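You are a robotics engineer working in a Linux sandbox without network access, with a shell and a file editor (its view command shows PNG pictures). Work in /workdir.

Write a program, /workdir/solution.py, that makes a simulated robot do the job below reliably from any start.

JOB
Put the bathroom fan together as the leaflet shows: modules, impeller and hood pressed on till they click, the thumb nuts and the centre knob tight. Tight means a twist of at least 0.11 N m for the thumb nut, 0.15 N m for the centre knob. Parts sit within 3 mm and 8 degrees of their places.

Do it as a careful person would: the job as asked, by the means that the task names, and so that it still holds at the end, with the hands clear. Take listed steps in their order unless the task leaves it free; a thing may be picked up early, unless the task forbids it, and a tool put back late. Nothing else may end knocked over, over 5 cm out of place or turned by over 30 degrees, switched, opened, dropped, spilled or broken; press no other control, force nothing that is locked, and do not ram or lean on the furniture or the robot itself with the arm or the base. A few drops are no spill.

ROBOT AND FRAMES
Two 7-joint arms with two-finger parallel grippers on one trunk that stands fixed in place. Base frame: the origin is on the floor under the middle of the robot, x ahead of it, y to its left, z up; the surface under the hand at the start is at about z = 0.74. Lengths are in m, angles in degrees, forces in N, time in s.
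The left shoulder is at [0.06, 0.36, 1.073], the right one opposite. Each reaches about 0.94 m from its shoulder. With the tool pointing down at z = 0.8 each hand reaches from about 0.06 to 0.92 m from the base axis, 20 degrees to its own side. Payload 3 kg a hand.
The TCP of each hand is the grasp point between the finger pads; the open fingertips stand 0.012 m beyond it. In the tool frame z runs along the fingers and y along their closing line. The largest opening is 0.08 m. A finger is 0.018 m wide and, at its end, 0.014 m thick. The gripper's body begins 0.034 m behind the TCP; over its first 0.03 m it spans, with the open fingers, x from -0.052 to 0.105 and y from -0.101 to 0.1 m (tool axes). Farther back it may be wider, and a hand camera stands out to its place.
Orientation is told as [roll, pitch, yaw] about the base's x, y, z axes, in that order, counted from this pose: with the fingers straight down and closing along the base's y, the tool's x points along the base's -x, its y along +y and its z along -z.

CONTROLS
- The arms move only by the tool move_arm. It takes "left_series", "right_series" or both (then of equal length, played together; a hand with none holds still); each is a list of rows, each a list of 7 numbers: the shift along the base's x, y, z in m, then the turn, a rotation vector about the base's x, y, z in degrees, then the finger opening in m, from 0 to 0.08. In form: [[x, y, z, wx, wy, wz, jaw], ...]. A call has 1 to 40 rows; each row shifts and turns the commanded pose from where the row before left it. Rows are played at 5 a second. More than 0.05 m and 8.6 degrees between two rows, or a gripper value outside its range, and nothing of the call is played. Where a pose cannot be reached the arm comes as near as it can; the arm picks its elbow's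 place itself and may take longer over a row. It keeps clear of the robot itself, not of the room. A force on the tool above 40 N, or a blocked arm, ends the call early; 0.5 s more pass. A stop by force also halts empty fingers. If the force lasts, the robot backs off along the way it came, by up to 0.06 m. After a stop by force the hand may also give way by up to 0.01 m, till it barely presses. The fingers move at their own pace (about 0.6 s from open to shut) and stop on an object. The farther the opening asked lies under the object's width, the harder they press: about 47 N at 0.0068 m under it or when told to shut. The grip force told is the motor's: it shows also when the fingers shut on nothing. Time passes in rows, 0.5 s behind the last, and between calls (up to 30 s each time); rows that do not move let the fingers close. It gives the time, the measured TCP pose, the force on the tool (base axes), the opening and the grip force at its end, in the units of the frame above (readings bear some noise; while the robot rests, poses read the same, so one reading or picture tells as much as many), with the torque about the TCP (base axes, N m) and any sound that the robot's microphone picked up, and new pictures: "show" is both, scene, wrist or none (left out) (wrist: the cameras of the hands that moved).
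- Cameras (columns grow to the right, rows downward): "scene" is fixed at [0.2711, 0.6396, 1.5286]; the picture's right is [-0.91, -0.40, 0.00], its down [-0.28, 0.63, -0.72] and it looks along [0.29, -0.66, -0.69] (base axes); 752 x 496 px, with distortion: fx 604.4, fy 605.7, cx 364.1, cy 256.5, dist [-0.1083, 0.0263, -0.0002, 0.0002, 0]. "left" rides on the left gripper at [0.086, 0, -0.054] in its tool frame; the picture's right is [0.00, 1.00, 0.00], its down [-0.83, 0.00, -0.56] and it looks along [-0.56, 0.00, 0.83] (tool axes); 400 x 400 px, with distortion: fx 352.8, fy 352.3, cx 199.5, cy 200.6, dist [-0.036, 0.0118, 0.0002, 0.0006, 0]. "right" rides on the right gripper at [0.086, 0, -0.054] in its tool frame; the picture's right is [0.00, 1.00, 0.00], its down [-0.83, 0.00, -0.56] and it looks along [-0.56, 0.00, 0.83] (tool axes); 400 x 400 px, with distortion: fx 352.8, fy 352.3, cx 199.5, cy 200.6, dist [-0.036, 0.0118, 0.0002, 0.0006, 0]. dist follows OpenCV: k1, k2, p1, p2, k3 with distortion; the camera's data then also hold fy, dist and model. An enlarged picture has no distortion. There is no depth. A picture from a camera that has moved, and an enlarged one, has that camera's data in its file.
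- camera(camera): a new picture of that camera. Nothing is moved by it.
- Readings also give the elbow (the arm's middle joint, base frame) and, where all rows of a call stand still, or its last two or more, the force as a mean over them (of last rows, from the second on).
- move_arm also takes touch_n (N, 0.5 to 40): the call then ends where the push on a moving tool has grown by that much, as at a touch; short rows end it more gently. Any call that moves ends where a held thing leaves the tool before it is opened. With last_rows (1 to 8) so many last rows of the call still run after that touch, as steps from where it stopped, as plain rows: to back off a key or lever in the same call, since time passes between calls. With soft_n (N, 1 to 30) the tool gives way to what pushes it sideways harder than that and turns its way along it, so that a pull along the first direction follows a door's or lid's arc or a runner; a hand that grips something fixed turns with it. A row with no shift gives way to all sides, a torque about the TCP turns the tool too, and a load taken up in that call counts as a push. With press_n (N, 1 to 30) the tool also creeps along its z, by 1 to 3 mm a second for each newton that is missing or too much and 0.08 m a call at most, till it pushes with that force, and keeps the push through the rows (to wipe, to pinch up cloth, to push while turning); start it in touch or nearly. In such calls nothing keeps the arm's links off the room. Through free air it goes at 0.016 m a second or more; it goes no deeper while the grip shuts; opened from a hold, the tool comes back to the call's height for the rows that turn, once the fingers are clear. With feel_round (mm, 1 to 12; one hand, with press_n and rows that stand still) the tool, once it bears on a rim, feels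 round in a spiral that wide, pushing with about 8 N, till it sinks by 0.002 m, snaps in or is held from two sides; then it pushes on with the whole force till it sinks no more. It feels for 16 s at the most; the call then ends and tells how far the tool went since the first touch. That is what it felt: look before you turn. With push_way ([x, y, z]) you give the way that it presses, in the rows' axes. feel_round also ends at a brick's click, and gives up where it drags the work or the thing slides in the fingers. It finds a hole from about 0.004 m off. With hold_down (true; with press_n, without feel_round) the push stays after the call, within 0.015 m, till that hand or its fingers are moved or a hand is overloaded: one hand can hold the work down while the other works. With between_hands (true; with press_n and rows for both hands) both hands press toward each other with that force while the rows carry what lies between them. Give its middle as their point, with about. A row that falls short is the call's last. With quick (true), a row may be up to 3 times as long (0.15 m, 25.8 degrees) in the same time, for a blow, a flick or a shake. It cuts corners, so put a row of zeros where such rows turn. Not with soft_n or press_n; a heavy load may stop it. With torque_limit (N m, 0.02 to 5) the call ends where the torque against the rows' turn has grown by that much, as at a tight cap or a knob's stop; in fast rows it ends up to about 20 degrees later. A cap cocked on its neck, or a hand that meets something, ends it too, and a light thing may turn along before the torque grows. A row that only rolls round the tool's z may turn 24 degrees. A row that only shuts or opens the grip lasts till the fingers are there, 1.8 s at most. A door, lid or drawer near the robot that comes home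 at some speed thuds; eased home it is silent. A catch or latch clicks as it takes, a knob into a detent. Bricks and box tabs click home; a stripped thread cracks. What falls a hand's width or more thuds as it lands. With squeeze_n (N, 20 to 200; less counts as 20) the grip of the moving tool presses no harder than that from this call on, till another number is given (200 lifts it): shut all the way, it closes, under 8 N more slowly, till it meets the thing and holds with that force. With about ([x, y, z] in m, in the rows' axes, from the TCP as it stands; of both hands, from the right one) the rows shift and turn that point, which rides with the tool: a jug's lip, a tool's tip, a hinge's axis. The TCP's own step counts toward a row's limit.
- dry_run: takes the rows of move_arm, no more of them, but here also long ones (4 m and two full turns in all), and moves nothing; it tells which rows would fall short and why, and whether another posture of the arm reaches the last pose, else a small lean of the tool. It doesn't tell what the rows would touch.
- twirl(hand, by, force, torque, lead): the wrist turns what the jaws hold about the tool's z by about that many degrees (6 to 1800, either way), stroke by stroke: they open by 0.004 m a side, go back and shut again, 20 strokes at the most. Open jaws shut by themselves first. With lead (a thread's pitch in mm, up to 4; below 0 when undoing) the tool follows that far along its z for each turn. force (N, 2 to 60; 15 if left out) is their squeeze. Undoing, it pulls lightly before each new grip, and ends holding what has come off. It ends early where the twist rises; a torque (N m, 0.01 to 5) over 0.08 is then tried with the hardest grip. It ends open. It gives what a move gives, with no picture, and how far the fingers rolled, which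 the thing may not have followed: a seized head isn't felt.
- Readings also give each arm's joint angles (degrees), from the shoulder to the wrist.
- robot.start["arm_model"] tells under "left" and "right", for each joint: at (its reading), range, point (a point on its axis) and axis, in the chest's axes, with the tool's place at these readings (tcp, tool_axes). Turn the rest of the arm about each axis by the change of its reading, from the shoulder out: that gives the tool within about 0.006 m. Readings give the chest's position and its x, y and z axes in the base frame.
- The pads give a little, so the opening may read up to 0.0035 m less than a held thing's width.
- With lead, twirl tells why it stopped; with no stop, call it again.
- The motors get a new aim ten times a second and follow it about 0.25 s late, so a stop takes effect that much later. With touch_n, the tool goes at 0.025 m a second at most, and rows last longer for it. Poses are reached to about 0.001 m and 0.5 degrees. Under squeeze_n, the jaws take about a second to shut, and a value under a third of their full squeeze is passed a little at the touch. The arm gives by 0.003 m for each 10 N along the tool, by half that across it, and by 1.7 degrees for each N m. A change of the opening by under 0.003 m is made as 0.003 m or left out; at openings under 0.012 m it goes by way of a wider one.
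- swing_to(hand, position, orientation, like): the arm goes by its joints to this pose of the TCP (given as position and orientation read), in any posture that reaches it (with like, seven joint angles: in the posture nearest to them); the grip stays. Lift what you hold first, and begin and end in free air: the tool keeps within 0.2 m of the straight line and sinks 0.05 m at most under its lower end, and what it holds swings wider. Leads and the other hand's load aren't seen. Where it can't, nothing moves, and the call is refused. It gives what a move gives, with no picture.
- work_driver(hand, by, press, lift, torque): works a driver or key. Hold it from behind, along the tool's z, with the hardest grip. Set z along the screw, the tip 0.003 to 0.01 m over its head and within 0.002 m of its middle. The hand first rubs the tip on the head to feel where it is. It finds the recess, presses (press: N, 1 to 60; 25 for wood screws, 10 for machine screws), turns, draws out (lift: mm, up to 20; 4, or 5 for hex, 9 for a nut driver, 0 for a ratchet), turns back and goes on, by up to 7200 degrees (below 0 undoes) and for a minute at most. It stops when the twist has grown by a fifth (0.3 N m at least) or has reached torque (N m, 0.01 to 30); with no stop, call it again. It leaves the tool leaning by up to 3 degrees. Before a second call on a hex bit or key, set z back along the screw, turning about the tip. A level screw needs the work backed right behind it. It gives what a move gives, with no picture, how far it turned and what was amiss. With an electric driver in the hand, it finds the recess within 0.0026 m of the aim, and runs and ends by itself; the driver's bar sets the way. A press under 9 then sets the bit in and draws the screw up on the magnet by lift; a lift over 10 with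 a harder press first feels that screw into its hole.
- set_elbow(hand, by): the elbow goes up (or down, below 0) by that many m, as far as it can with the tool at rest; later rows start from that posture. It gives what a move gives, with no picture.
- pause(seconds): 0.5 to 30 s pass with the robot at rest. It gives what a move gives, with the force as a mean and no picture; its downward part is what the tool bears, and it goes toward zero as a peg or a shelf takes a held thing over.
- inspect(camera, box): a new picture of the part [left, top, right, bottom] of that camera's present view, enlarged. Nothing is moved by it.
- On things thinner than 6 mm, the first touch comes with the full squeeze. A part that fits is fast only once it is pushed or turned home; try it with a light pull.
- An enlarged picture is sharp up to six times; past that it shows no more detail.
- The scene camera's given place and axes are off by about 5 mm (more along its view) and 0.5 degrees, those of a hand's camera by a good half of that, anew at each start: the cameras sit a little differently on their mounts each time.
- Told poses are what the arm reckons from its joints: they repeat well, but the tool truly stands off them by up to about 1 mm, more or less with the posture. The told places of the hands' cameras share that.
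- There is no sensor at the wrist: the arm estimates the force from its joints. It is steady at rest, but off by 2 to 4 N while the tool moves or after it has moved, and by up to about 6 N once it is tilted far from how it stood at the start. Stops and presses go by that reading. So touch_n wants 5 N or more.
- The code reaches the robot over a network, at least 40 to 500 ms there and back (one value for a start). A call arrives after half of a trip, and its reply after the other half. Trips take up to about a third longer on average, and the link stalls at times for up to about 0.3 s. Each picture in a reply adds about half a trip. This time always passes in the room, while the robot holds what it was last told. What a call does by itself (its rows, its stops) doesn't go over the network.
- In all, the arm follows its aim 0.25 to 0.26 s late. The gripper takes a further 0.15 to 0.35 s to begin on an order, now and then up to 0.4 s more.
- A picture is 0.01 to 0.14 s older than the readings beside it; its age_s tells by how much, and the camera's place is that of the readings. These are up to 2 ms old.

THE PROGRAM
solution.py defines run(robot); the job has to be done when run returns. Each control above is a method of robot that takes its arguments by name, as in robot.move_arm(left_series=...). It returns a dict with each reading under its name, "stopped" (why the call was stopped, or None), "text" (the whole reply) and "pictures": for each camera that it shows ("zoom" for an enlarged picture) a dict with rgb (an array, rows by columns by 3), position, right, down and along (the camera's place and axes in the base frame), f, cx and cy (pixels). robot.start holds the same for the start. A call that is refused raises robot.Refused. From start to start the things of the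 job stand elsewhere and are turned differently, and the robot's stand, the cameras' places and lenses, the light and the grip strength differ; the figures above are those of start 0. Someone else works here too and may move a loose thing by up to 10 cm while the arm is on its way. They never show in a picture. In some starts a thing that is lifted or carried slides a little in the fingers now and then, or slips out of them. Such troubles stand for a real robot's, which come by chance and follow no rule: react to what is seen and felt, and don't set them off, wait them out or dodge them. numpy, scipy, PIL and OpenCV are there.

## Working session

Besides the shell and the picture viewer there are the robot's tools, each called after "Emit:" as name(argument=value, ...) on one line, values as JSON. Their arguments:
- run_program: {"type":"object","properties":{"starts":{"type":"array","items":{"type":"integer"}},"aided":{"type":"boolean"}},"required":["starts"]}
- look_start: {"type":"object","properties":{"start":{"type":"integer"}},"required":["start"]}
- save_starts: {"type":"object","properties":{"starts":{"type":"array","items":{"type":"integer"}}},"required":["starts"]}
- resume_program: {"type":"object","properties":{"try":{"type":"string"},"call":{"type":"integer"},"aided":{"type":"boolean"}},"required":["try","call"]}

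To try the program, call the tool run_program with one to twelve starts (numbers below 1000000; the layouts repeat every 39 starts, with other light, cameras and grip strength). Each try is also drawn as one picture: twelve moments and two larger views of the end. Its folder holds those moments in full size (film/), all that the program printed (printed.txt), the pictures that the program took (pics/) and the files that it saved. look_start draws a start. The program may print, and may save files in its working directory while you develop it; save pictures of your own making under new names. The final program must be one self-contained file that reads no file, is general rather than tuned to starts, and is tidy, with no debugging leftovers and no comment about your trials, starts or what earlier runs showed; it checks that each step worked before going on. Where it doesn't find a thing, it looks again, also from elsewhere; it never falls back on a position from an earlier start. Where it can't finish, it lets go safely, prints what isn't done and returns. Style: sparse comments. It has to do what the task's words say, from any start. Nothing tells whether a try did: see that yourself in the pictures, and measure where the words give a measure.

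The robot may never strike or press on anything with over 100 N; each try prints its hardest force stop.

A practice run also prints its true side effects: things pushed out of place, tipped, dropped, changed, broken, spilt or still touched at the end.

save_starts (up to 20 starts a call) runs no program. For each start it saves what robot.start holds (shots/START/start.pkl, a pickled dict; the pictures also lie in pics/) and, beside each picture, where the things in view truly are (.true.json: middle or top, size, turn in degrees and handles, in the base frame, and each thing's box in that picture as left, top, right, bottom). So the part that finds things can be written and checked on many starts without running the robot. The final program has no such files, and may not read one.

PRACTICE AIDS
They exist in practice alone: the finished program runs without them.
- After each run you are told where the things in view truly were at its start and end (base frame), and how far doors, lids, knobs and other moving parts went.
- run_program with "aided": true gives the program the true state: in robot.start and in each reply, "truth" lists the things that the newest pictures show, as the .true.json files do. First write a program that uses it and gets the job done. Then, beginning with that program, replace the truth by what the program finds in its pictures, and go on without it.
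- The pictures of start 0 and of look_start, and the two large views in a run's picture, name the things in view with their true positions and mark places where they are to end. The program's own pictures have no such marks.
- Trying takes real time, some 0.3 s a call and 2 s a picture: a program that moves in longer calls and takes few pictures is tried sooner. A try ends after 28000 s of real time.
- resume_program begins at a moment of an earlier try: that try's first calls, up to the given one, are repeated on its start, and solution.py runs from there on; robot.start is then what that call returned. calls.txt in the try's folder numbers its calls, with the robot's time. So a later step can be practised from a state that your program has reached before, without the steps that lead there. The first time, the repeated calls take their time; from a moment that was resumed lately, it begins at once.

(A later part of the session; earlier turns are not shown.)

```bash
cd /workdir; cat dev/src/60_bench*
```

```text
# ---------------------------------------------------------------- finding, picking and carrying

Plan = namedtuple("Plan", "cost thing arm grasp width opening goal")
VANTAGES = ((660, -60), (520, -320), (520, 320), (430, 150), (660, 60), (430, -150), (690, 450), (690, -450))


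class Bench:
    """The two arms and what is known of the things on the table."""

    def __init__(self, robot):
        self.arms = Arm(robot, "left"), Arm(robot, "right")
        self.arm = None
        self.things = []
        self.shunned = []
        self.inland = None

    def all_of(self, kind):
        return [thing for thing in self.things if thing.kind is kind]

    def others(self, but):
        return [thing for thing in self.things if thing is not but]

    def arm_for(self, point):
        return min(self.arms, key=lambda arm: apart(arm.shoulder, point))

    def use(self, arm):
        if self.arm not in (arm, None):
            self.park()
        self.arm = arm

    def park(self):
        self.travel(tool(640, 520 * self.arm.sign, 250))
        if self.arm.wound_up:
            self.arm.unwind()

    def travel(self, goal):
        """Goes over whatever is in the way. A load is carried no higher than it has to be."""
        arm = self.arm
        path = np.array([arm.aim, *arm.between(arm.aim, goal, 14)])
        needed = 150 + Relief(self.others(arm.load)).lift(arm, np.array([arm.drawn_in(level(p, 150)) for p in path]))
        steps = np.arange(len(path))
        away = np.abs(steps - steps[:, None])
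        heights = (needed - (12 if arm.load else 3) * excess(away, 3)).max(1)
        ends = np.maximum(path[0, 2, 3] - 12 * steps, path[-1, 2, 3] - 12 * steps[::-1]) if arm.load else path[:, 2, 3]
        path = [arm.drawn_in(level(pose, z)) for pose, z in zip(path, np.maximum(heights, ends))]
        rise = arm.between(arm.aim, path[0], 30)
        self.follow(*rise, rise[-1], *path[2:-1:2], path[-1], path[-1], *arm.between(path[-1], goal, 25))

    def follow(self, *poses, **options):
        try:
            self.arm.go(*poses, **options)
        except Trouble:
            self.shunned.append(poses[-1])
            raise

    def rise(self, by=60):
        self.arm.go(self.arm.drawn_in(shift(z=by) @ self.arm.aim), pace=30)

    # -------- looking

    def look(self, point=None, radius=None, but=None):
        arm = self.arm
        picture = arm.picture(point, radius)
        blockers = [(thing.kind.shape, thing.pose) for thing in self.others(but)]
        return View(picture, arm.mount, [*blockers, (Shape(*fingers(arm.gap)), arm.pose)])

    def look_at(self, thing, margin):
        return self.look(thing.middle, thing.kind.shape.radius + margin, thing)

    def viewpoints(self, point, distance, tilts):
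        """Free hand poses that have a point in the middle of the picture, the handiest first."""
        poses = [tool(0, 0, 0, yaw, tilt) for yaw in range(0, 360, 15) for tilt in tilts]
        poses = np.array([shift(*(point - place(pose @ CAMERA, Z * distance))) @ pose for pose in poses])
        cost = Relief(self.others(self.arm.load)).costs(self.arm, shift(z=-20) @ poses, 80)
        cost[self.arm.stretch(poses) > STRETCH - 10] = np.inf
        return poses[np.argsort(cost)[:np.isfinite(cost).sum()]]

    def overlook(self, point, distance):
        poses = self.viewpoints(point, distance, (-15, 0, 15))
        if not len(poses):
            raise Trouble("there is no place to look from")
        self.travel(poses[0])

    def see(self, thing, reach=8, least=0.45):
        """Measures a resting thing anew. Tells whether it is still there."""
        angles = range(-6, 7, 3) if thing.kind.period or lying(thing.pose) else [0]
        poses = [spun(thing.pose, a, thing.middle) for a in angles]
        found = settle(self.look_at(thing, reach + 4), thing.kind, poses, reach)
        if found.support < least or found.seen < 12:
            return False
        thing.pose = found.pose
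        return True

    def identify(self, kind, spot, rests, reach=22):
        """The thing of a kind that lies about a spot, if there is one."""
        view = self.look(spot + kind.shape.middle * Z, kind.shape.radius + reach)
        fits = []
        for rest in rests:
            period = 360 if lying(rest) else kind.period
            for sector in np.array_split(np.arange(0, period or 1, 7.5), 4 if period == 360 else 1):
                fits.append(settle(view, kind, [flat(*spot, a) @ rest for a in sector], reach))
        best = max(fits, key=lambda found: found.support * found.seen / (found.seen + 10))
        thing = Thing(kind, best.pose)
        free = read(chart(solids(self.things)), thing.middle[None])[0] < spot[2] + 1
        return thing if free and best.support > 0.5 and best.seen > max(20, 0.08 * len(kind.edges)) else None

    def missing(self, kinds):
        return [kind for kind in kinds if len(self.all_of(kind)) < kind.count]

    def scan(self, kinds):
        view = self.look()
        for kind in self.missing(kinds):
            if kind is LEAFLET:
                self.find_leaflet(view)
                continue
            for spot in candidates(view, kind):
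                if self.missing([kind]) and (thing := self.identify(kind, spot, kind.rests)):
                    self.things.append(thing)
                    view.blockers.append((kind.shape, thing.pose))

    def rummage(self, kind):
        """Looks for a thing that may have fallen, on anything and any way up."""
        view, heights = self.look(), read(chart(solids(self.things)), GRID)
        spots = candidates(view, kind) + oddities(view, kind, 0, heights == 0)
        for top in (solids([thing])[0] for thing in self.things if thing.kind in (PLATE, HOOD, MAT, DISC)):
            spots += oddities(view, kind, top[:, 2].max(), (read(chart([top]), GRID) == heights) & (heights > 0))
        for thing in [thing for spot in spots if (thing := self.identify(kind, spot, kind.rests + kind.falls))]:
            poses = self.viewpoints(thing.middle, 200, (0, 15))[:12]
            if len(poses):
                self.travel(poses[np.argmax(np.abs(self.arm.yaw(poses) - self.arm.yaw(self.arm.pose)))])
                if self.see(thing, 8, 0.65):
                    return self.things.append(thing)

    def find_leaflet(self, view):
        for plate in self.all_of(PLATE):
            if abs(self.arm.at[1]) < 100:
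                found = settle(view, LEAFLET, [flat(*plate.middle[:2] + (290, 0), 0, a) for a in range(-24, 25, 6)], 170)
                if found.support > 0.55:
                    self.things.append(Thing(LEAFLET, found.pose))

    def gather(self, kinds):
        """Looks from one place after another till all things of some kinds are found."""
        for yaw, height in ((0, 430), (-45, 380), (45, 380)):
            for x, y in sorted(VANTAGES, key=lambda at: at[1] * self.arm.sign < 0):
                if self.missing(kinds):
                    self.use(self.arm_for(np.array([x, y, 0])))
                    self.travel(self.arm.drawn_in(tool(x, y, height, yaw, -14)))
                    self.scan(kinds)
                if yaw and self.inland is not None and self.missing(kinds):
                    self.rummage(self.missing(kinds)[0])
        if self.missing(kinds):
            raise Trouble("cannot find the " + ", ".join(kind.name for kind in self.missing(kinds)))

    def seek(self, thing):
        """Finds a thing that is no longer where it was."""
        self.things.remove(thing)
        self.overlook(thing.middle * (1, 1, 0), 380)
        self.scan([thing.kind])
        if self.missing([thing.kind]):
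            self.rummage(thing.kind)
        self.gather([thing.kind])

    def calibrate(self, plate):
        arm = self.arm
        poses = self.viewpoints(plate.middle, 270, (0, 12))
        yaws, views = arm.yaw(poses) - arm.yaw(poses[0]), []
        for wanted in np.linspace(max(yaws.min(), -90), min(yaws.max(), 90), 4):
            self.travel(poses[np.argmin(np.abs(yaws - wanted) + np.arange(len(poses)) / 2)])
            views.append(self.look_at(plate, 0))
        mount, pose, miss = calibrate(views, PLATE, plate.pose, arm.mount)
        if miss > 0.6:
            raise Trouble(f"the {arm.side} camera's views do not agree")
        arm.mount, plate.pose = mount, pose

    def survey(self):
        for arm in self.arms:
            self.use(arm)
        self.gather(LANDMARKS)
        for arm in sorted(self.arms, key=lambda arm: arm is not self.arm):
            self.use(arm)
            self.calibrate(self.all_of(PLATE)[0])
        self.gather(KINDS)
        self.inland = distances(chart([np.vstack([thing.corners for thing in self.things])]) == 0)

    # -------- planning

    def dislike(self, poses):
        """An extra cost for hand poses like those that have failed."""
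        cost = np.zeros(len(poses))
        for bad in self.shunned:
            cost += 40 * ((apart(poses[:, :3, 3], bad[:3, 3]) < 25) & (norm(poses[:, :3, :3] - bad[:3, :3], axis=(1, 2)) < 0.6))
        return cost

    def plan(self, thing, goals, extra=0.0, most_tilt=60, cramped=False):
        """The handiest way to take a thing to one of some poses, or None. Where cramped, a poorer grip will do."""
        before, after, best = Relief(self.things), Relief(self.others(thing)), None
        for arm, (poses, width) in itertools.product(self.arms, grasps(thing)):
            opening = width + (8 if cramped else 12)
            if cramped:
                poses = np.vstack([shift(z=z) @ poses @ shift(x) for x in (0, -5, 5) for z in (0, 3)])
            picks = before.costs(arm, poses, opening) + self.dislike(poses) + 3 * (arm is not self.arm)
            for k in np.argsort(picks):
                if picks[k] >= (best.cost if best else np.inf):
                    break
                ends = goals @ inv(thing.pose) @ poses[k]
                if lean(ends[0] @ DOWN) > most_tilt:
                    continue
                cost = picks[k] + after.costs(arm, ends, width + 8) + self.dislike(ends) + extra
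                cost += np.abs(arm.yaw(ends) - arm.yaw(poses[k])) / 90
                if cost.min() < (best.cost if best else np.inf):
                    best = Plan(cost.min(), thing, arm, poses[k], width, opening, goals[cost.argmin()])
        return best

    def open_places(self, thing, rest, towards, avoid=()):
        """Poses on free parts of the table, where the arm that works at a point reaches well, and their costs."""
        spots = block(range(300, 900, 10), range(-600, 600, 10), [0])
        radius = apart(thing.corners, thing.middle).max()
        room = read(distances(chart([*solids(self.others(thing)), *avoid]) > 0), spots) - radius
        cost = excess(70, room) + apart(spots, thing.middle) / 20
        cost += excess(apart(spots, self.arm_for(towards).shoulder), 680) / 2
        cost[(room < 12) | (read(self.inland, spots) < min(radius, 25))] = np.inf
        goals, costs = [], []
        while len(goals) < 8 * 24 and np.isfinite(cost.min()):
            spot = spots[cost.argmin()]
            goals += [flat(*spot, a) @ rest for a in range(0, 360, 15)]
            costs += [cost.min()] * 24
            cost[apart(spots, spot) < 70] = np.inf
        if not goals:
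            raise Trouble(f"there is no room to put the {thing.kind.name} down")
        return np.array(goals), np.array(costs)

    # -------- handling

    def take_hold(self, plan):
        """Grips a thing. Gives False if it turns out to lie otherwise than was planned for."""
        thing, kind, planned = plan.thing, plan.thing.kind, plan.thing.pose
        self.use(plan.arm)
        arm = self.arm
        arm.jaw = plan.opening
        self.travel(shift(z=55) @ plan.grasp)
        if arm.wound_up:
            self.park()
            self.travel(shift(z=55) @ plan.grasp)
        if not self.see(thing):
            self.seek(thing)
            return False
        grasp = thing.pose @ inv(planned) @ plan.grasp
        if apart(grasp[:3, 3], plan.grasp[:3, 3]) > 5:
            return False
        self.follow(shift(z=55) @ grasp, grasp, touch_n=12)
        arm.width = plan.width
        arm.grip(0, squeeze_n=kind.squeeze)
        if not arm.holding:
            self.shunned.append(grasp)
            raise Trouble(f"the fingers did not close on the {kind.name}")
        across = arm.level_frame[:3, 1]
        thing.pose = shift(*across * (across @ (arm.at - thing.middle))) @ thing.pose
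        if kind.soft and lean(thing.pose) < 45:
            thing.pose = flat(*thing.pose[:3, 3], heading(across) - 90)
        arm.load, arm.hold = thing, inv(arm.pose) @ thing.pose
        return True

    def see_load(self):
        """Measures how the load lies in the fingers. Tells whether it was made out."""
        arm, thing, kind = self.arm, self.arm.load, self.arm.load.kind
        if not arm.holding:
            raise Trouble(f"the {kind.name} has slipped out")
        view = self.look_at(thing, 10)
        if kind.soft:
            kind = replace(kind, edges=kind.edges * [[(1.04, arm.gap / arm.width, 1)] * 2 + [(1, 1, 1)] * 4])
        spread = (2, 0.7, 2, 0.2, 1.5, 2 if kind.period else 0)
        fits = [fit(view, kind, shift(z=-sunk) @ thing.pose, spread, 3.0, arm.level_frame) for sunk in (0, 3, 6)]
        found = max(fits, key=lambda found: found.support + 0.1 * (found is fits[0]))
        if found.support < 0.45:
            return False
        change = found.pose @ inv(thing.pose)
        if found.support > 0.8 and lean(change) > 4:
            thing.pose = found.pose
        else:
            # The picture shows well only what lies across the line of sight. What slides, slides down.
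            axes, seen = arm.level_frame[:3, :3], place(thing.pose, visible(view, kind, found.pose)[0][:, 0]).mean(0)
            slid, across = (place(change, seen) - seen) @ axes, np.cross((seen - view.pose[:3, 3]) @ axes, Y)
            across /= norm(across)
            off, trust = slid @ across, min(1, 2.5 * (found.support - 0.4))
            doubt = np.array((0.5, 0, 8) if off < -1.2 else (4, 0, 0.5) if off > 1.5 else (0.4, 0, 0.16))
            step = off * doubt * across / (doubt @ across ** 2 + 0.16 / trust) + 0.8 * trust * slid[1] * Y
            thing.pose = shift(*axes @ step) @ spun(thing.pose, trust * heading(change[:3, 0]), thing.middle)
        arm.hold = inv(arm.pose) @ thing.pose
        return True

    def let_go(self):
        arm = self.arm
        arm.play([arm.pose])
        arm.load = None
        arm.grip(arm.width + 8)
        self.rise()

    def put_down(self, goal):
        arm, thing = self.arm, self.arm.load
        self.travel(shift(z=16) @ goal @ inv(arm.hold))
        self.see_load()
        hand = goal @ inv(arm.hold)
        if lean(inv(hand) @ arm.pose) > 8:
            hand = level(arm.pose, arm.at[2] - thing.corners[:, 2].min())
        arm.feel(shift(z=-3) @ hand, 5)
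        self.let_go()
        thing.pose = goal
        if not self.see(thing):
            self.seek(thing)

    def ferry(self, thing, towards, avoid=()):
        """Takes a thing to a better place, upright or as near to that as one grip allows."""
        kind, plan = thing.kind, None
        rests = [np.eye(4)]
        if lean(thing.pose) > 135:
            rests = [raised(thing, 90), raised(thing, 72)]
        elif lying(thing.pose) and kind.widths[2] < kind.widths[0]:
            # A squat part falls flat by itself from half way.
            rests += [raised(thing, 60), raised(thing, 45)]
        for cramped, rest in itertools.product((False, True), rests):
            plan = plan or self.plan(thing, *self.open_places(thing, rest, towards, avoid), cramped=cramped)
        if not plan and lean(thing.pose) > 45:
            goals, costs = self.open_places(thing, raised(thing, 0), towards, avoid)
            holds = [(inv(thing.pose) @ pose, width) for poses, width in grasps(thing) for pose in poses]
            relief = Relief(self.others(thing))
            after = [relief.costs(arm, goals @ hold, width + 30) for hold, width in holds for arm in self.arms
                     if place(hold, BODY)[:, 2].min() > 4]
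            plan = self.plan(thing, goals, costs + np.min([np.full(len(goals), 500), *after], 0), cramped=True)
        if not plan:
            raise Trouble(f"the {kind.name} cannot be reached")
        if self.take_hold(plan):
            self.put_down(plan.goal)
```

```bash
cd /workdir; cat dev/src/70_job*; cat dev/build.sh; cat dev/dbg.py
```

```text
# ---------------------------------------------------------------- the job

@dataclass(eq=False)
class Seat:
    """Where a part goes on the back plate. The heights are those of its underside."""
    kind: Kind
    at: tuple
    entry: float            # where it may first touch
    home: float
    play: float = 3.0       # how far above home it rests once it has gone in
    clicks: bool = False
    twist: float = 0.0      # N m that it has to bear once it is tight
    base: Kind = PLATE      # what it is lined up with
    part: Thing = None
    done: bool = False


SEARCH = np.vstack([0 * X, 0 * X, 1.3 * spoke([0, 180, 60, 240, 120, 300]), 2.3 * spoke([30, 210, 150, 330])])


def leaflet_order():
    middle = (0, 0)
    return [*(Seat(BUSH, stud[:2], 37, 10) for stud in STUDS),
            Seat(MOTOR, middle, 27, 9.2),
            *(Seat(NUT, stud[:2], 37, 23, 7.5, twist=0.11) for stud in STUDS),
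            Seat(HUMIDITY, SOCKETS[HUMIDITY.name], 14, 5, 7.5, True),
            Seat(TIMER, SOCKETS[TIMER.name], 14, 5, 7.5, True),
            Seat(CAPACITOR, SOCKETS[CAPACITOR.name], 16, 4),
            Seat(IMPELLER, middle, 67, 48, 6, True, base=MOTOR),
            Seat(HOOD, middle, 20, 4, 6, True),
            Seat(MAT, middle, 126, 82, base=HOOD),
            Seat(DISC, middle, 126, 100, 6, base=HOOD),
            Seat(KNOB, middle, 126, 116.5, 7.5, twist=0.15, base=HOOD)]


class Job(Bench):
    def __init__(self, robot):
        super().__init__(robot)
        self.seats = leaflet_order()

    @property
    def plate(self):
        return self.all_of(PLATE)[0]

    def goal(self, seat):
        base = self.all_of(seat.base)[0].pose
        return flat(*base[:2, 3], 0, heading(base[:3, 0])) @ shift(*seat.at, seat.home)

    # -------- the back plate

    def move_fan(self, change):
        for thing in self.things:
            if thing.mounted or thing.kind is PLATE:
                thing.pose = change @ thing.pose

    def locate(self, least=0.75):
        """Measures where the fan stands, by its hood once that is on. Tells whether it has stayed put."""
        outside = next((hood for hood in self.all_of(HOOD) if hood.mounted), self.plate)
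        before = outside.pose
        stayed = self.see(outside, 6, least)
        if not stayed:
            self.overlook(outside.middle, 400)
            poses = [spun(before, a, outside.middle) for a in range(-42, 43, 6)]
            found = settle(self.look_at(outside, 110), outside.kind, poses, 115)
            if found.support < 0.4:
                raise Trouble("cannot find the fan")
            outside.pose = found.pose
        change, outside.pose = level(outside.pose, before[2, 3]) @ inv(before), before
        self.move_fan(change)
        return stayed

    def approach(self, pose):
        """Goes to pose(), which depends on where the fan stands, and measures the fan from there."""
        for least in (0.75, 0.45):
            self.travel(pose())
            if self.locate(least):
                return
        raise Trouble("cannot make the fan out")

    def work_spot(self):
        """The best shift of the plate for reaching it and turning the nuts, and what lies in its way."""
        pose, steps = self.plate.pose, block(range(-300, 301, 10), range(-250, 251, 10), [0])
        loose = [thing for thing in self.others(self.plate) if not thing.mounted]
        studs, middles = place(pose, STUDS) + steps[:, None], pose[:3, 3] + steps
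        sockets = place(pose, [(*at, 0) for at in SOCKETS.values()]) + steps[:, None]
        left, right = (arm.shoulder for arm in self.arms)
        lack = np.max([np.minimum(apart(studs, left), apart(studs, right)).max(1) - 770,
                       apart(sockets, left).max(1) - 810, apart(middles, right) - 780,
                       114 - read(distances(chart(solids(loose)) > 65), studs).min(1)], 0)
        if lack[len(steps) // 2] <= 0:
            return 0 * X, []
        cost = norm(steps, axis=1) / 10 + 2 * excess(lack, -15) + 100 * excess(lack, -4)
        cost += 2 * excess(62, read(self.inland, middles))
        track, crossed = steps[:, None, None] * np.linspace(0, 1, 12)[:, None, None] @ pose[:3, :3], []
        for thing in loose:
            x, y = ((thing.outline - pose[:2, 3]) @ pose[:2, :2]).T
            gaps = np.maximum(np.abs(x - track[..., 0]), np.abs(y - track[..., 1])).min(-1) - 91
            crossed.append(gaps.min(1) < np.minimum(10, gaps[:, 0] - 1))
            cost += crossed[-1] * (1e6 if thing.kind in LANDMARKS else 35)
        best = cost.argmin()
        return steps[best], [thing for thing, hit in zip(loose, crossed) if hit[best]]

    def plan_slide(self, step):
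        """The handiest pinch on the plate's rim for sliding it."""
        pose, fan = self.plate.pose, Relief(self.things)
        rest = Relief([thing for thing in self.others(self.plate) if not thing.mounted])
        sides = [pose @ turn(z=a) for a in range(0, 360, 90)]
        poses = np.vstack([tilted(place(side, (83.2, along, 8)), heading(side[:3, 0]) + np.array([90, -90]), (-20, 0, 20))
                           for side in sides for along in range(-60, 61, 15)])
        plans = []
        for arm in self.arms:
            cost = fan.costs(arm, poses, 16) + self.dislike(poses)
            cost += np.max([rest.costs(arm, shift(*step * part) @ poses, 3) for part in np.linspace(0, 1, 8)], 0)
            plans.append(Plan(cost.min(), self.plate, arm, poses[cost.argmin()], 8, 16, shift(*step)))
        return min(plans, key=lambda plan: plan.cost)

    def slide(self, step):
        plan, planned = self.plan_slide(step), self.plate.pose
        if np.isinf(plan.cost):
            raise Trouble("the back plate cannot be slid")
        self.use(plan.arm)
        arm = self.arm
        arm.jaw, arm.width = plan.opening, plan.width
        self.travel(shift(z=70) @ plan.grasp)
        if self.locate():
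            grasp = self.plate.pose @ inv(planned) @ plan.grasp
            self.follow(shift(z=70) @ grasp, grasp, touch_n=12)
            arm.grip(0, squeeze_n=200)
            start = arm.pose
            arm.play(arm.between(arm.aim, plan.goal @ arm.aim, 12))
            self.move_fan(shift(*(arm.at - start[:3, 3])[:2]))
            self.let_go()
            self.locate()

    def make_room(self):
        for _ in range(12):
            step, in_the_way = self.work_spot()
            if in_the_way:
                corners = self.plate.corners
                self.ferry(in_the_way[0], self.plate.middle + step, [np.vstack([corners, corners + step])])
            elif step.any():
                self.slide(step)
            else:
                return

    # -------- putting parts on

    def press(self, force, rest):
        """Pushes down in steps, giving way sideways, till it pushes with a force or something clicks."""
        arm = self.arm
        for _ in range(10):
            push = arm.force - rest
            if push[2] > force - 2 or arm.heard:
                return
            down = 0.3 * min(10, force - push[2])
            step = push * (0.12, 0.12, 0) - down * (Z + 0.25 * spoke(heading(arm.at - arm.shoulder)))
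            if not arm.play([shift(*step) @ arm.aim]):
                return

    def fetch(self, seat):
        """Picks up a part for a seat. Gives the turn in which it is to go on."""
        for _ in range(8):
            self.gather([seat.kind])
            goal, loose = self.goal(seat), [thing for thing in self.all_of(seat.kind) if not thing.mounted]
            plans = [plan for thing in loose if (plan := self.plan(thing, turns(goal, seat.kind), most_tilt=26))]
            if not plans:
                self.ferry(min(loose, key=lambda thing: apart(thing.middle, goal[:3, 3])), goal[:3, 3])
                continue
            plan = min(plans, key=lambda plan: plan.cost)
            if seat.kind.shape.radius > 45:
                self.use(plan.arm)
                self.overlook(goal[:3, 3], 260)
                if not self.locate():
                    continue
            if self.take_hold(plan):
                return inv(goal) @ plan.goal
        raise Trouble(f"cannot get hold of the {seat.kind.name}")

    def insert(self, seat, spin):
        arm, thing = self.arm, self.arm.load
        bulky, gripped = seat.kind.shape.radius > 45, arm.hold

        def hand(z):
            return shift(z=z - seat.home) @ self.goal(seat) @ spin @ inv(arm.hold) @ shift(*offset)

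        for misses, offset in enumerate(SEARCH):
            if bulky:
                self.travel(hand(seat.entry + 20))
            else:
                self.approach(lambda: hand(seat.entry + 20))
            if not self.see_load() and misses:
                raise Trouble(f"the {thing.kind.name} has slipped")
            self.follow(hand(seat.entry + 18))
            rest, arm.heard = arm.force, ""
            arm.feel(hand(seat.home - 4))
            if thing.pose[2, 3] < seat.home + seat.play and (arm.pose @ gripped)[2, 3] < seat.entry - 1.5:
                break
        else:
            raise Trouble(f"the {thing.kind.name} does not go on")
        self.press(46 if seat.clicks else 10, rest)
        if not arm.holding or thing.pose[2, 3] < seat.home - 7:
            raise Trouble(f"the {thing.kind.name} has missed its seat")
        if seat.clicks and not arm.heard:
            raise Trouble(f"the {thing.kind.name} has not clicked")
        self.let_go()
        thing.pose = level(self.goal(seat) @ spin, max(thing.pose[2, 3], seat.home))

    def check(self, thing, seat):
        """Measures a part on its seat."""
        self.locate()
        found = fit(self.look_at(thing, 6), thing.kind, thing.pose, (0.7, 0.7, 2, 0.3, 0.3, 1), 3.0)
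        error = found.pose[:3, 3] - self.goal(seat)[:3, 3]
        if found.support > 0.3 and norm(error[:2]) < 3 and error[2] < seat.play:
            thing.pose = found.pose
        elif not seat.clicks:
            raise Trouble(f"the {thing.kind.name} does not sit as it should")

    def install(self, seat):
        if not all(other.done for other in self.seats if other.kind is NUT):
            self.make_room()
        if not seat.part:
            spin = self.fetch(seat)
            thing = self.arm.load
            self.insert(seat, spin)
            thing.mounted = True
            try:
                self.check(thing, seat)
            except Trouble:
                thing.mounted = False
                raise
            seat.part = thing
        if seat.twist:
            self.screw(seat)
        seat.done = True

    # -------- screwing

    def straddle(self, seat):
        """Brings the open fingers round a nut or knob on its thread."""
        arm, thing = self.arm, seat.part
        arm.width = thing.kind.widths[0]
        arm.jaw = arm.width + 9

        def hand(above):
            at = (*self.goal(seat)[:2, 3], thing.pose[2, 3] + thing.kind.grip + above)
            return tool(*at, arm.middle_yaw(shift(*at)))

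        self.approach(lambda: hand(40))
        self.follow(hand(30), hand(1.5), touch_n=12)

    def tighten(self, seat):
        """Turns on while pressing down, which keeps the fan from turning along. Gives the twist borne."""
        arm, idle, twists = self.arm, [], []
        for _ in range(3):
            arm.roll(-4, 4)
            idle.append(arm.twist)
        rest, arm.heard = arm.force, ""
        arm.grip(0, squeeze_n=200)
        if not arm.holding:
            raise Trouble(f"the fingers did not close on the {seat.kind.name}")
        self.press(16, rest)
        # The pads may slide over the ribs for some 20 degrees before they bite.
        while len(twists) < 8 and sum(twists[-2:]) / 2 < seat.twist + 0.17:
            arm.roll(-5, 5)
            twists.append(arm.twist - np.mean(idle))
        arm.play([arm.pose])
        self.let_go()
        return np.convolve(twists, (0.5, 0.5)).max()

    def screw(self, seat):
        thing = seat.part
        self.use(self.arm_for(thing.middle))
        for _ in range(10):
            self.straddle(seat)
            rolled, seated = self.arm.twirl(800, 0.06)
            thing.pose = level(thing.pose, max(seat.home, thing.pose[2, 3] - PITCH * rolled / 360))
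            if seated:
                self.straddle(seat)
                if self.tighten(seat) > seat.twist + 0.04:
                    return self.check(thing, seat)
        raise Trouble(f"the {thing.kind.name} does not get tight")

    # -------- when something has gone wrong

    def recover(self):
        arm, thing = self.arm, self.arm.load
        if thing and arm.holding:
            self.rise(40)
            goals, costs = self.open_places(thing, np.eye(4), self.plate.middle)
            costs += Relief(self.others(thing)).costs(arm, goals @ inv(arm.hold), arm.width + 8)
            self.put_down(goals[costs.argmin()])
            return
        arm.load = None
        arm.grip(min(80, max(arm.jaw, arm.gap + 8)))
        self.rise()
        if thing:
            self.seek(thing)

    def assemble(self):
        self.survey()
        for seat in self.seats:
            for attempt in range(6):
                try:
                    if attempt:
                        self.recover()
                    self.install(seat)
                    break
                except Trouble as trouble:
                    print(trouble)
            else:
                raise Trouble("giving up")


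def run(robot):
    job = Job(robot)
    try:
        job.assemble()
    except Trouble as trouble:
        print(trouble)
    with suppress(Trouble):
        job.park()
    print("not done:", [seat.kind.name for seat in job.seats if not seat.done])
#!/bin/bash
# usage: build.sh [extra dev files...]
cd /workdir; cat dev/src/*.py > solution.py; for f in "$@"; do cat dev/$f >> solution.py; done; python3 -m py_compile solution.py


# ======================================== DEV ONLY
import functools, traceback, pickle, time
np.set_printoptions(suppress=True,precision=1,linewidth=200)
_LOG=open('log.txt','w'); _ST=dict(t=0,truth=[],n=0,depth=0,pic=0,full=None)
def _log(*a): print(f"{_ST['t']:6.1f} #{_ST['n']}",' '*_ST['depth'],*a,file=_LOG,flush=True)
def _fmt(p): return f"{np.round(p[:3,3],1)} y{heading(p[:3,0]):.0f} l{lean(p):.0f}"
def _hand(a,p): return f"{a.side[0]}{np.round(p[:3,3],1)} y{a.yaw(p):.0f} t{lean(p@DOWN):.0f}"
def _true(kind,pose):
    c=[t for t in _ST['truth'] if t['name'].replace('fan ','')==kind.name]
    if not c or kind is LEAFLET: return ''
    m=place(pose,kind.shape.middle*Z); t=min(c,key=lambda t:norm(np.array(t['centre'])*1000-TABLE-m)); q=np.array(t['centre'])*1000-TABLE
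    if kind is MOTOR: q=q-14*spoke(t['yaw']+90)
    if 'module' in kind.name: m=place(pose,(0,0,18))
    return f"err{np.round(m-q,1)} tilt{t['tilt']}"
class _Robot:
    def __init__(s,r): s.r=r; s.start=r.start; s.Refused=r.Refused
    def __getattr__(s,n):
        def f(**k):
            r=getattr(s.r,n)(**k); _ST['n']+=1; _ST['t']=r.get('clock',_ST['t'])
            if r.get('pictures'): _ST['pic']+=1
            _ST['r']=r
            if r.get('truth'): _ST['truth']=r['truth']
            x=[l[:130] for l in r['text'].split('\n') if n=='move_arm' and not l.startswith(('left_','right_','chest','clock','stops so far')) and 'allow a turn' not in l and 'as much as was asked' not in l]
            if x: _log('  >',x)
            return r
        return f
_fit=fit
def fit(view,kind,pose,*a,**k):
    f=_fit(view,kind,pose,*a,**k); _ST['last']=(view,kind,f); _ST.setdefault('fits',[]).append((view,kind,f)); return f
def _draw(tag,view,kind,f):
    im=view.image.clip(0,255).astype(np.uint8)
    for u in visible(view,kind,f.pose)[1]: cv2.circle(im,tuple((u*16).astype(int)),12,(255,0,0),-1,cv2.LINE_AA,4)
    cv2.putText(im,f"{_ST['n']} {tag} {f.support:.2f}/{f.seen}",(3,14),0,.5,(255,255,0),1)
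    cv2.imwrite(f"x_{_ST['n']:04d}_{tag}_{kind.name.split()[-1]}.jpg",im[...,::-1])
def _wrap(cls,name,pre=None,post=None,fits=False):
    g=getattr(cls,name)
    def f(s,*a,**k):
        if pre and (m:=str(pre(s,*a,**k))): _log(name,m)
        _ST['depth']+=1
        if fits: _ST['fits']=[]
        try: r=g(s,*a,**k)
        except Trouble as e: _log('!!',name,e); raise
        finally:
            _ST['depth']-=1
            if fits and _ST['fits']:
                v,kd,ft=max(_ST['fits'],key=lambda q:q[2].support) if name=='identify' else _ST['fits'][-1]
                _log(name,kd.name,f"{ft.support:.2f}/{ft.seen}",_fmt(ft.pose),_true(kd,ft.pose)); _draw(name,v,kd,ft); _ST['fits']=[]
        if post: _log(name,post(s,r,*a,**k))
        return r
    setattr(cls,name,f)
_wrap(Bench,'see',fits=True); _wrap(Bench,'identify',fits=True); _wrap(Bench,'find_leaflet',fits=True)
def _tf(a,kind,pose):
    c=[t for t in _ST['truth'] if t['name'].replace('fan ','')==kind.name]
    if not c: return ''
    m=place(pose,kind.shape.middle*Z); t=min(c,key=lambda t:norm(np.array(t['centre'])*1000-TABLE-m)); q=np.array(t['centre'])*1000-TABLE
    if kind is MOTOR: q=q-14*spoke(t['yaw']+90)
    return np.round((m-q-_ST.get('perr',0)*np.array([1,1,0]))@a.level_frame[:3,:3],1)
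def _pre_load(s,*a): _ST['prior']=s.arm.load.pose; return ''
_wrap(Bench,'see_load',_pre_load,fits=True,post=lambda s,r,*a:f"{r} ERR {s.arm.load.kind.name.split()[-1]} prior{_tf(s.arm,s.arm.load.kind,_ST['prior'])} raw{_tf(s.arm,s.arm.load.kind,_ST['last'][2].pose)} used{_tf(s.arm,s.arm.load.kind,s.arm.load.pose)} hold {s.arm.hold[:3,3]} gap {s.arm.gap:.1f}")
_wrap(Bench,'take_hold',lambda s,p:f"{p.thing.kind.name} {_hand(p.arm,p.grasp)} cost {p.cost:.0f}",lambda s,r,p:f"{r} hold {s.arm.hold[:3,3]} gap {s.arm.gap:.1f} J{s.arm.joints.round().astype(int)}" if r else r,True)
def _perr(s,r,*a):
    o=next((h for h in s.all_of(HOOD) if h.mounted),s.plate); c=[t for t in _ST['truth'] if o.kind.name in t['name']]
    if c: _ST['perr']=o.pose[:3,3]-(np.array(c[0]['centre'])*1000-TABLE)
    return f"{r} J{s.arm.joints.round().astype(int)}"
_wrap(Job,'locate',post=_perr)
_wrap(Bench,'calibrate',post=lambda s,r,p:f"{s.arm.side} {s.arm.mount[:3,3]} {rotvec(s.arm.mount).round(2).tolist()} {_fmt(p.pose)} {_true(PLATE,p.pose)}")
_wrap(Bench,'put_down',lambda s,g:_hand(s.arm,g@inv(s.arm.hold))); _wrap(Bench,'seek',lambda s,t:t.kind.name); _wrap(Bench,'ferry',lambda s,t,*a:t.kind.name+' '+_fmt(t.pose)); _wrap(Bench,'rummage',lambda s,k:k.name); _wrap(Bench,'scan',lambda s,k:_hand(s.arm,s.arm.pose))
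_wrap(Job,'install',lambda s,t:_save(s,t)); _wrap(Job,'slide',lambda s,t:t); _wrap(Job,'recover',lambda s:'RECOVER'); _wrap(Job,'check',fits=True)
_wrap(Job,'insert',lambda s,t,sp:_hand(s.arm,s.goal(t)@sp@inv(s.arm.hold)))
_wrap(Arm,'feel',post=lambda s,r,*a:f"{r} off{(s.pose-a[0])[:2,3]} z {s.at[2]:.1f} part {s.load.pose[2,3] if s.load else 0:.1f} F{s.force} gap {s.gap:.1f}")
_wrap(Job,'press',post=lambda s,r,f,rest:f"z {s.arm.at[2]:.1f} part {s.arm.load.pose[2,3] if s.arm.load else 0:.1f} F{s.arm.force-rest} gap {s.arm.gap:.1f} {s.arm.heard}")
_wrap(Arm,'twirl',post=lambda s,r,*a:f"{a} {r} {s.at} y{s.yaw(s.pose):.0f} {s.stop if not r[1] else ''} {s.heard}")
def _rel(job,seat):
    a=job.arm; a.picture(a.at,30)
    P=[t for t in _ST['truth'] if 'plate' in t['name'] or ('hood' in t['name'] and seat.kind is KNOB)]; N=[t for t in _ST['truth'] if t['name']==seat.kind.name]
    if not P or not N: return ''
    N=min(N,key=lambda t:norm(np.array(t['centre'])*1000-TABLE-a.at)); return f"fan {P[0]['yaw']} rel {wrap(N['yaw']-P[0]['yaw']):.0f} z {N['centre'][2]}"
_wrap(Job,'tighten',_rel,lambda s,r,t:_rel(s,t)+f" twist {r:.2f} {s.arm.heard}")
_wrap(Arm,'unwind',lambda s:f"J{s.joints}",lambda s,r:f"J{s.joints} {s.stop}")
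def _save(job,seat):
    st=dict(things=[(t.kind.name,t.pose,t.mounted) for t in job.things],arms=[(a.mount,a.aim,a.jaw) for a in job.arms],arm=job.arms.index(job.arm),
      seats=[(t.done,job.things.index(t.part) if t.part in job.things else None) for t in job.seats],inland=cv2.resize(job.inland,None,fx=.2,fy=.2).astype(np.uint8))
    pickle.dump(st,open(f"state_{_ST['n']}.pkl",'wb')); return '======== '+seat.kind.name
def _load(job,st):
    K={k.name:k for k in KINDS}; job.things=[Thing(K[n],p,m) for n,p,m in st['things']]; job.arm=job.arms[st['arm']]
    for a,(m,aim,jaw) in zip(job.arms,st['arms']): a.mount,a.aim,a.jaw=m,aim,jaw
    for t,(d,p) in zip(job.seats,st['seats']): t.done,t.part=d,(None if p is None else job.things[p])
    job.inland=cv2.resize(st['inland'],None,fx=5,fy=5).astype(np.float32)
_run=run
def run(robot):
    try: _run(_Robot(robot))
    except Exception as e: _log(traceback.format_exc()); print('CRASH',repr(e))
    finally: _log('pictures',_ST['pic'],'cpu',time.process_time())
```

```bash
cd /workdir; cat dev/off.py; cat dev/t22.py; cat dev/resume.sh; cat dev/ed.py; ls; ls dev tmp | head -120
```

```text
import sys,glob,json,pickle,os,time
import numpy as np, cv2
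np.set_printoptions(suppress=True,precision=2,linewidth=200)
for f in sorted(glob.glob('/workdir/dev/src/*.py')): exec(compile(open(f).read(),f,'exec'))
BYNAME={k.name:k for k in KINDS}
def loadpic(png):
    p=json.load(open(png[:-4]+'.json')); p['rgb']=cv2.imread(png)[...,::-1].copy(); return p
def fmt(p): return f"{np.round(p[:3,3],2)} yaw {heading(p[:3,0]):.2f} lean {lean(p):.2f}"
def overlay(view,kind=None,pose=None,k=1):
    im=cv2.resize(view.image.clip(0,255).astype(np.uint8),None,fx=k,fy=k,interpolation=cv2.INTER_CUBIC)
    if kind is not None:
        for u in visible(view,kind,pose)[1]: cv2.circle(im,tuple(((u+.5)*k*16-8).astype(int)),14,(255,0,0),-1,cv2.LINE_AA,4)
    return im[...,::-1]
def sheet(ims,cols,name='/workdir/tmp/m.png'):
    ims=list(ims); ims+=[ims[0]*0]*(-len(ims)%cols); cv2.imwrite(name,np.vstack([np.hstack(ims[i:i+cols]) for i in range(0,len(ims),cols)]))
def fingers0(gap): return Shape(*[(c+Y*gap/2)*(1,s,1) for s in(1,-1) for c in (block((-11,11),(-1.5,16.5),(-7,14)),block((-12.5,12.5),(5,28),(-35,-5)))])
def mkview(d,pose=None,gap=80):
    v=View.__new__(View); v.__dict__.update(d); v.rgb=cv2.imdecode(d['rgb'],1); v.image=cv2.GaussianBlur(v.rgb.astype(np.float32),(0,0),0.8); v.blockers=[(fingers0(gap),pose)] if pose is not None else []; return v
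def survey(s):
    out=pickle.load(open(glob.glob(f'/workdir/runs/*_start{s}/survey.pkl')[-1],'rb'))
    for r in out: r['wide']=mkview(r['wide'],r['pose']); r['zooms']=[(t,mkview(z,r['pose'])) for t,z in r['zooms']]
    return out
TRUTH=pickle.load(open('/workdir/truth.pkl','rb'))
def tname(t): return t['name'].replace('fan ','')
def tpose(t):
    c=np.array(t['centre'])*1000; P=flat(c[0],c[1],0,t['yaw'])
    if 'motor' in t['name']: P=P@shift(y=-14)
    if 'module' in t['name']: P=P@shift(z=11)@turn(x=90)@shift(z=-18)
    return P

def _truth(s,kind,near):
    s.arm.picture()
    c=[t for t in _ST['truth'] if t['name']==kind.name]
    if not c: return 'unseen'
    t=min(c,key=lambda t:norm(np.array(t['centre'])*1000-TABLE-near)); return f"{np.array(t['centre'])*1000-TABLE} tilt {t['tilt']}"
def _drop(s,thing,mode,rng):
    if mode=='plate':
        spot=place(s.plate.pose,(*rng.uniform(-70,70,2),60)); plan=s.plan(thing,turns(shift(*spot),thing.kind),most_tilt=26)
        while not s.take_hold(plan): return
        s.travel(plan.goal@inv(s.arm.hold))
    else:
        rest=thing.kind.rests[1] if mode=='side' else raised(thing,-55)
        goals,costs=s.open_places(thing,shift(z=9)@rest,s.plate.middle); plan=s.plan(thing,goals,costs)
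        if not plan: raise Trouble('no plan for the test')
        if not s.take_hold(plan): return
        s.travel(plan.goal@inv(s.arm.hold))
    s.arm.grip(s.arm.width+10); s.rise(); s.arm.load=None; _log('TEST dropped',thing.kind.name,mode,_truth(s,thing.kind,thing.middle)); s.seek(thing)
def _assemble(s):
    s.survey(); rng=np.random.default_rng(int(s.plate.middle[0]))
    todo=[(BUSH,'side'),(NUT,'side'),(KNOB,'side'),(CAPACITOR,'side'),(KNOB,'over'),(BUSH,'plate'),(NUT,'plate'),(CAPACITOR,'plate')]
    for kind,mode in todo:
        try:
            if not s.all_of(kind): continue
            thing=min(s.all_of(kind),key=lambda t:apart(t.middle,np.array([550,0,0])))
            if mode=='over': _drop(s,thing,'side',rng); thing=s.all_of(kind)[-1]
            _drop(s,thing,mode,rng)
            for k in range(5):
                thing=s.all_of(kind)[-1]; _log('TEST believes',_fmt(thing.pose),_truth(s,kind,thing.middle))
                if lean(thing.pose)<20 and thing.pose[2,3]<2: break
                s.ferry(thing,s.plate.middle)
        except Trouble as e:
            _log('TEST failed',kind.name,mode,e)
            with suppress(Trouble): s.recover()
    raise Trouble('end')
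Job.assemble=_assemble
def _gather(s,kinds,g=Bench.gather):
    if s.inland is None: return g(s,kinds)
    if s.missing(kinds): s.overlook(s.plate.middle,400); s.scan(kinds)
    if s.missing(kinds): raise Trouble('lost')
Bench.gather=_gather
#!/bin/bash
# usage: resume.sh run call [extra files]  -> builds a solution that continues from the saved state
cd /workdir; r=$1; c=$2; shift 2; dev/build.sh dbg.py "$@"
python3 - <<P >> solution.py
import base64,zlib
b=base64.b64encode(zlib.compress(open('runs/$r/state_$c.pkl','rb').read())).decode()
print(f"""
import base64,zlib
def _survey(job):
    _load(job,pickle.loads(zlib.decompress(base64.b64decode('{b}')))); _ST['n']=$c
Job.survey=_survey
_inst=Job.install
Job.install=lambda s,t: None if t.done else _inst(s,t)
""")
P
def sub(f,a,b,n=1):
    p='/workdir/dev/'+f; s=open(p).read(); assert s.count(a)>=1,(f,a); open(p,'w').write(s.replace(a,b) if n==0 else s.replace(a,b,n))
def between(f,a,b,new):
    p='/workdir/dev/'+f; s=open(p).read(); i=s.index(a); j=s.index(b,i+1) if b else len(s); open(p,'w').write(s[:i]+new+s[j:])
G,M,V,A,PL,B,J=['src/'+n+'.py' for n in '10_geom 20_models 30_vision 40_arm 50_plan 60_bench 70_job'.split()]; D='dbg.py'
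__pycache__
data_e1
data_e2
dev
mont.py
pics
runs
shots
solution.py
start0
tmp
truth.pkl
dev:
build.sh
dbg.py
e1.py
e2.py
ed.py
m1.py
m2.py
m3.py
m4.py
m5.py
m6.py
meas.py
off.py
old
resume.sh
s1.py
s2.py
src
t1.py
t2.py
t20.py
t21.py
t22.py
t23.py
t3.py
t4.py
t5.py
t6.py
t7.py
t8.py
t9.py
t_common.py
t_phys.py
t_truth5.py
u1.py
x1.py
x_core.py

tmp:
a.png
a.py
b.png
b.py
bushes.py
c.png
cal.pkl
hold.py
hold2.py
knob.py
lay.py
m.png
m_all.png
maps.png
maps.py
odd.py
oval.py
p.py
p11.py
p_bush.png
p_cap.png
p_disc.png
p_hood.png
p_hum.png
p_imp.png
p_knob.png
p_mat.png
p_motor.png
p_nut.png
p_timer.png
plan.py
prof.py
q1.pkl
q2.pkl
q4.pkl
q6.pkl
slides.py
tries.py
```

```bash
cd /workdir; cat tmp/hold.py; cat tmp/plan.py; ls -d */042* | head -20; nproc; free -g
```

```text
exec(open('/workdir/dev/off.py').read())
def pics(run):
    calls=[l.split() for l in open(f'/workdir/runs/{run}/calls.txt') if l.split()[0].isdigit()]
    ins=[int(c[0]) for c in calls if c[3]=='inspect']; fs=sorted(glob.glob(f'/workdir/runs/{run}/pics/*zoom.png'),key=lambda f:int(f.split('/')[-1].split('_')[0])); assert len(ins)==len(fs),(len(ins),len(fs)); return dict(zip(ins,fs))
arr=lambda s:np.array([*map(float,s.replace(',',' ').split())])
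import functools
@functools.lru_cache(None)
def seat(run,side):
    st=pickle.load(open(f'/workdir/shots/{run.split("start")[1]}/start.pkl','rb'))
    a=Arm(type('R',(),{'start':st}),side); return inv(a.pose)@View(st['pictures'][side],np.eye(4),[]).told
def loads(run):
    """first in-hand picture after each grip: call, kind, view, hand, prior pose, gap, prior error"""
    P=pics(run); L=open(f'/workdir/runs/{run}/log.txt').read().split('\n'); M={}; first=False
    for l in L:
        if m:=re.search(r'calibrate (\w+) \[(.*?)\] \[(.*?)\]',l): M[m[1]]=nudge(np.r_[arr(m[2]),arr(m[3])])
        if m:=re.search(r'take_hold (.*) ([lr])\[',l): side={'l':'left','r':'right'}[m[2]]; kind=BYNAME[m[1]]
        if m:=re.search(r'take_hold True hold \[(.*?)\]',l): hold=arr(m[1]); first=True
        if m:=re.search(r'see_load .*\] y(-?\d+) l(\d+)',l): yaw,ln=float(m[1]),float(m[2])
        if (m:=re.search(r'#(\d+) .*ERR \w+ prior\[(.*?)\].* gap (\S+)',l)) and first:
            first=False
            if ln>10: continue
            v=View(loadpic(P[int(m[1])]),M[side],[]); hand=v.told@inv(seat(run,side)); gap=float(m[3]); v.blockers=[(Shape(*fingers(gap)),hand)]
            yield int(m[1]),kind,v,hand,flat(*place(hand,hold),heading(hand[:3,1])-90 if kind.soft else yaw),gap,arr(m[2])
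RUNS=[r.split('/')[-1] for r in sorted(glob.glob('/workdir/runs/037_*'))]
def sees(run,name):
    """pictures of a resting thing: call, view, estimate, truth middle"""
    P=pics(run); L=open(f'/workdir/runs/{run}/log.txt').read().split('\n'); M={}
    for l in L:
        if m:=re.search(r'calibrate (\w+) \[(.*?)\] \[(.*?)\]',l): M[m[1]]=nudge(np.r_[arr(m[2]),arr(m[3])])
        if m:=re.search(r'take_hold (.*) ([lr])\[',l): side={'l':'left','r':'right'}[m[2]]
        if (m:=re.search(r'#(\d+) +(see|check) '+name+r' (\S+)/\d+ \[(.*?)\] y(-?\d+) l0 err\[(.*?)\]',l)) and float(m[3])>.4:
            v=View(loadpic(P[int(m[1])]),M[side],[]); yield int(m[1]),m[2],v,flat(*arr(m[4]),float(m[5])),arr(m[4])-arr(m[6])*(1,1,0)
exec(open('/workdir/dev/off.py').read())
from multiprocessing import Pool
V=len(sys.argv)>1
class R:
    start=pickle.load(open('/workdir/shots/0/start.pkl','rb'))
def one(s):
    log=[]; t0=time.time()
    class J(Job):
        def travel(self,g): pass
        def overlook(self,*a): pass
        def locate(self): return True
        def gather(self,k): pass
        def take_hold(self,p):
            self.use(p.arm); self.arm.load=p.thing; self.arm.hold=inv(p.grasp)@p.thing.pose; self.last=p; return True
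        def d(self,p): return f"{p.thing.kind.name.split()[-1][:3] if 'mod' not in p.thing.kind.name else p.thing.kind.name[:3]}{p.arm.side[0].upper()}{lean(p.grasp@DOWN):.0f}/{p.cost:.0f}"
        def put_down(self,g): V and print(fmt(self.arm.load.pose),"->",fmt(g)); self.arm.load.pose=g; self.arm.load=None; log.append('['+self.d(self.last)+']')
        def slide(self,st):
            p=self.plan_slide(st); log.append(f'SLIDE{st[:2].astype(int)}{p.cost:.0f}'); self.move_fan(shift(*st))
        def insert(self,seat,spin):
            self.arm.load.pose=self.goal(seat)@spin; self.arm.load=None
            if self.last.cost>25: log.append(self.d(self.last))
        def check(self,*a): pass
        def screw(self,s): pass
    j=J(R); j.arm=j.arms[0]
    j.things=[Thing(BYNAME[tname(t)],tpose(t)) for t in TRUTH[s] if 'leaf' not in t['name']]
    if s==13: j.things.append(Thing(MOTOR,flat(600,400)))
    P=j.plate.pose
    j.things.append(Thing(LEAFLET,flat(P[0,3]+300,P[1,3])))
    if any((read(Relief([j.things[-1]]).wide[6],t.outline)>0).any() for t in j.things[:-1]): j.things[-1].pose=shift(60)@j.things[-1].pose
    j.inland=distances(chart([np.vstack([t.corners for t in j.things])])==0)
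    for seat in j.seats:
        try: j.install(seat)
        except Exception as e: log.append('FAIL '+seat.kind.name+' '+repr(e)); seat.done=True
    return f"{s} {time.time()-t0:.0f}s "+' '.join(log)
for l in Pool(os.cpu_count()).map(one,[int(a) for a in sys.argv[1:]] or range(39)): print(l)
runs/042_start55
runs/042_start59
runs/042_start61
runs/042_start63
runs/042_start65
runs/042_start66
runs/042_start67
runs/042_start69
runs/042_start71
runs/042_start73
runs/042_start74
runs/042_start77
2
               total        used        free      shared  buff/cache   available
Mem:               3           0           3           0           0           3
Swap:              0           0           0
```

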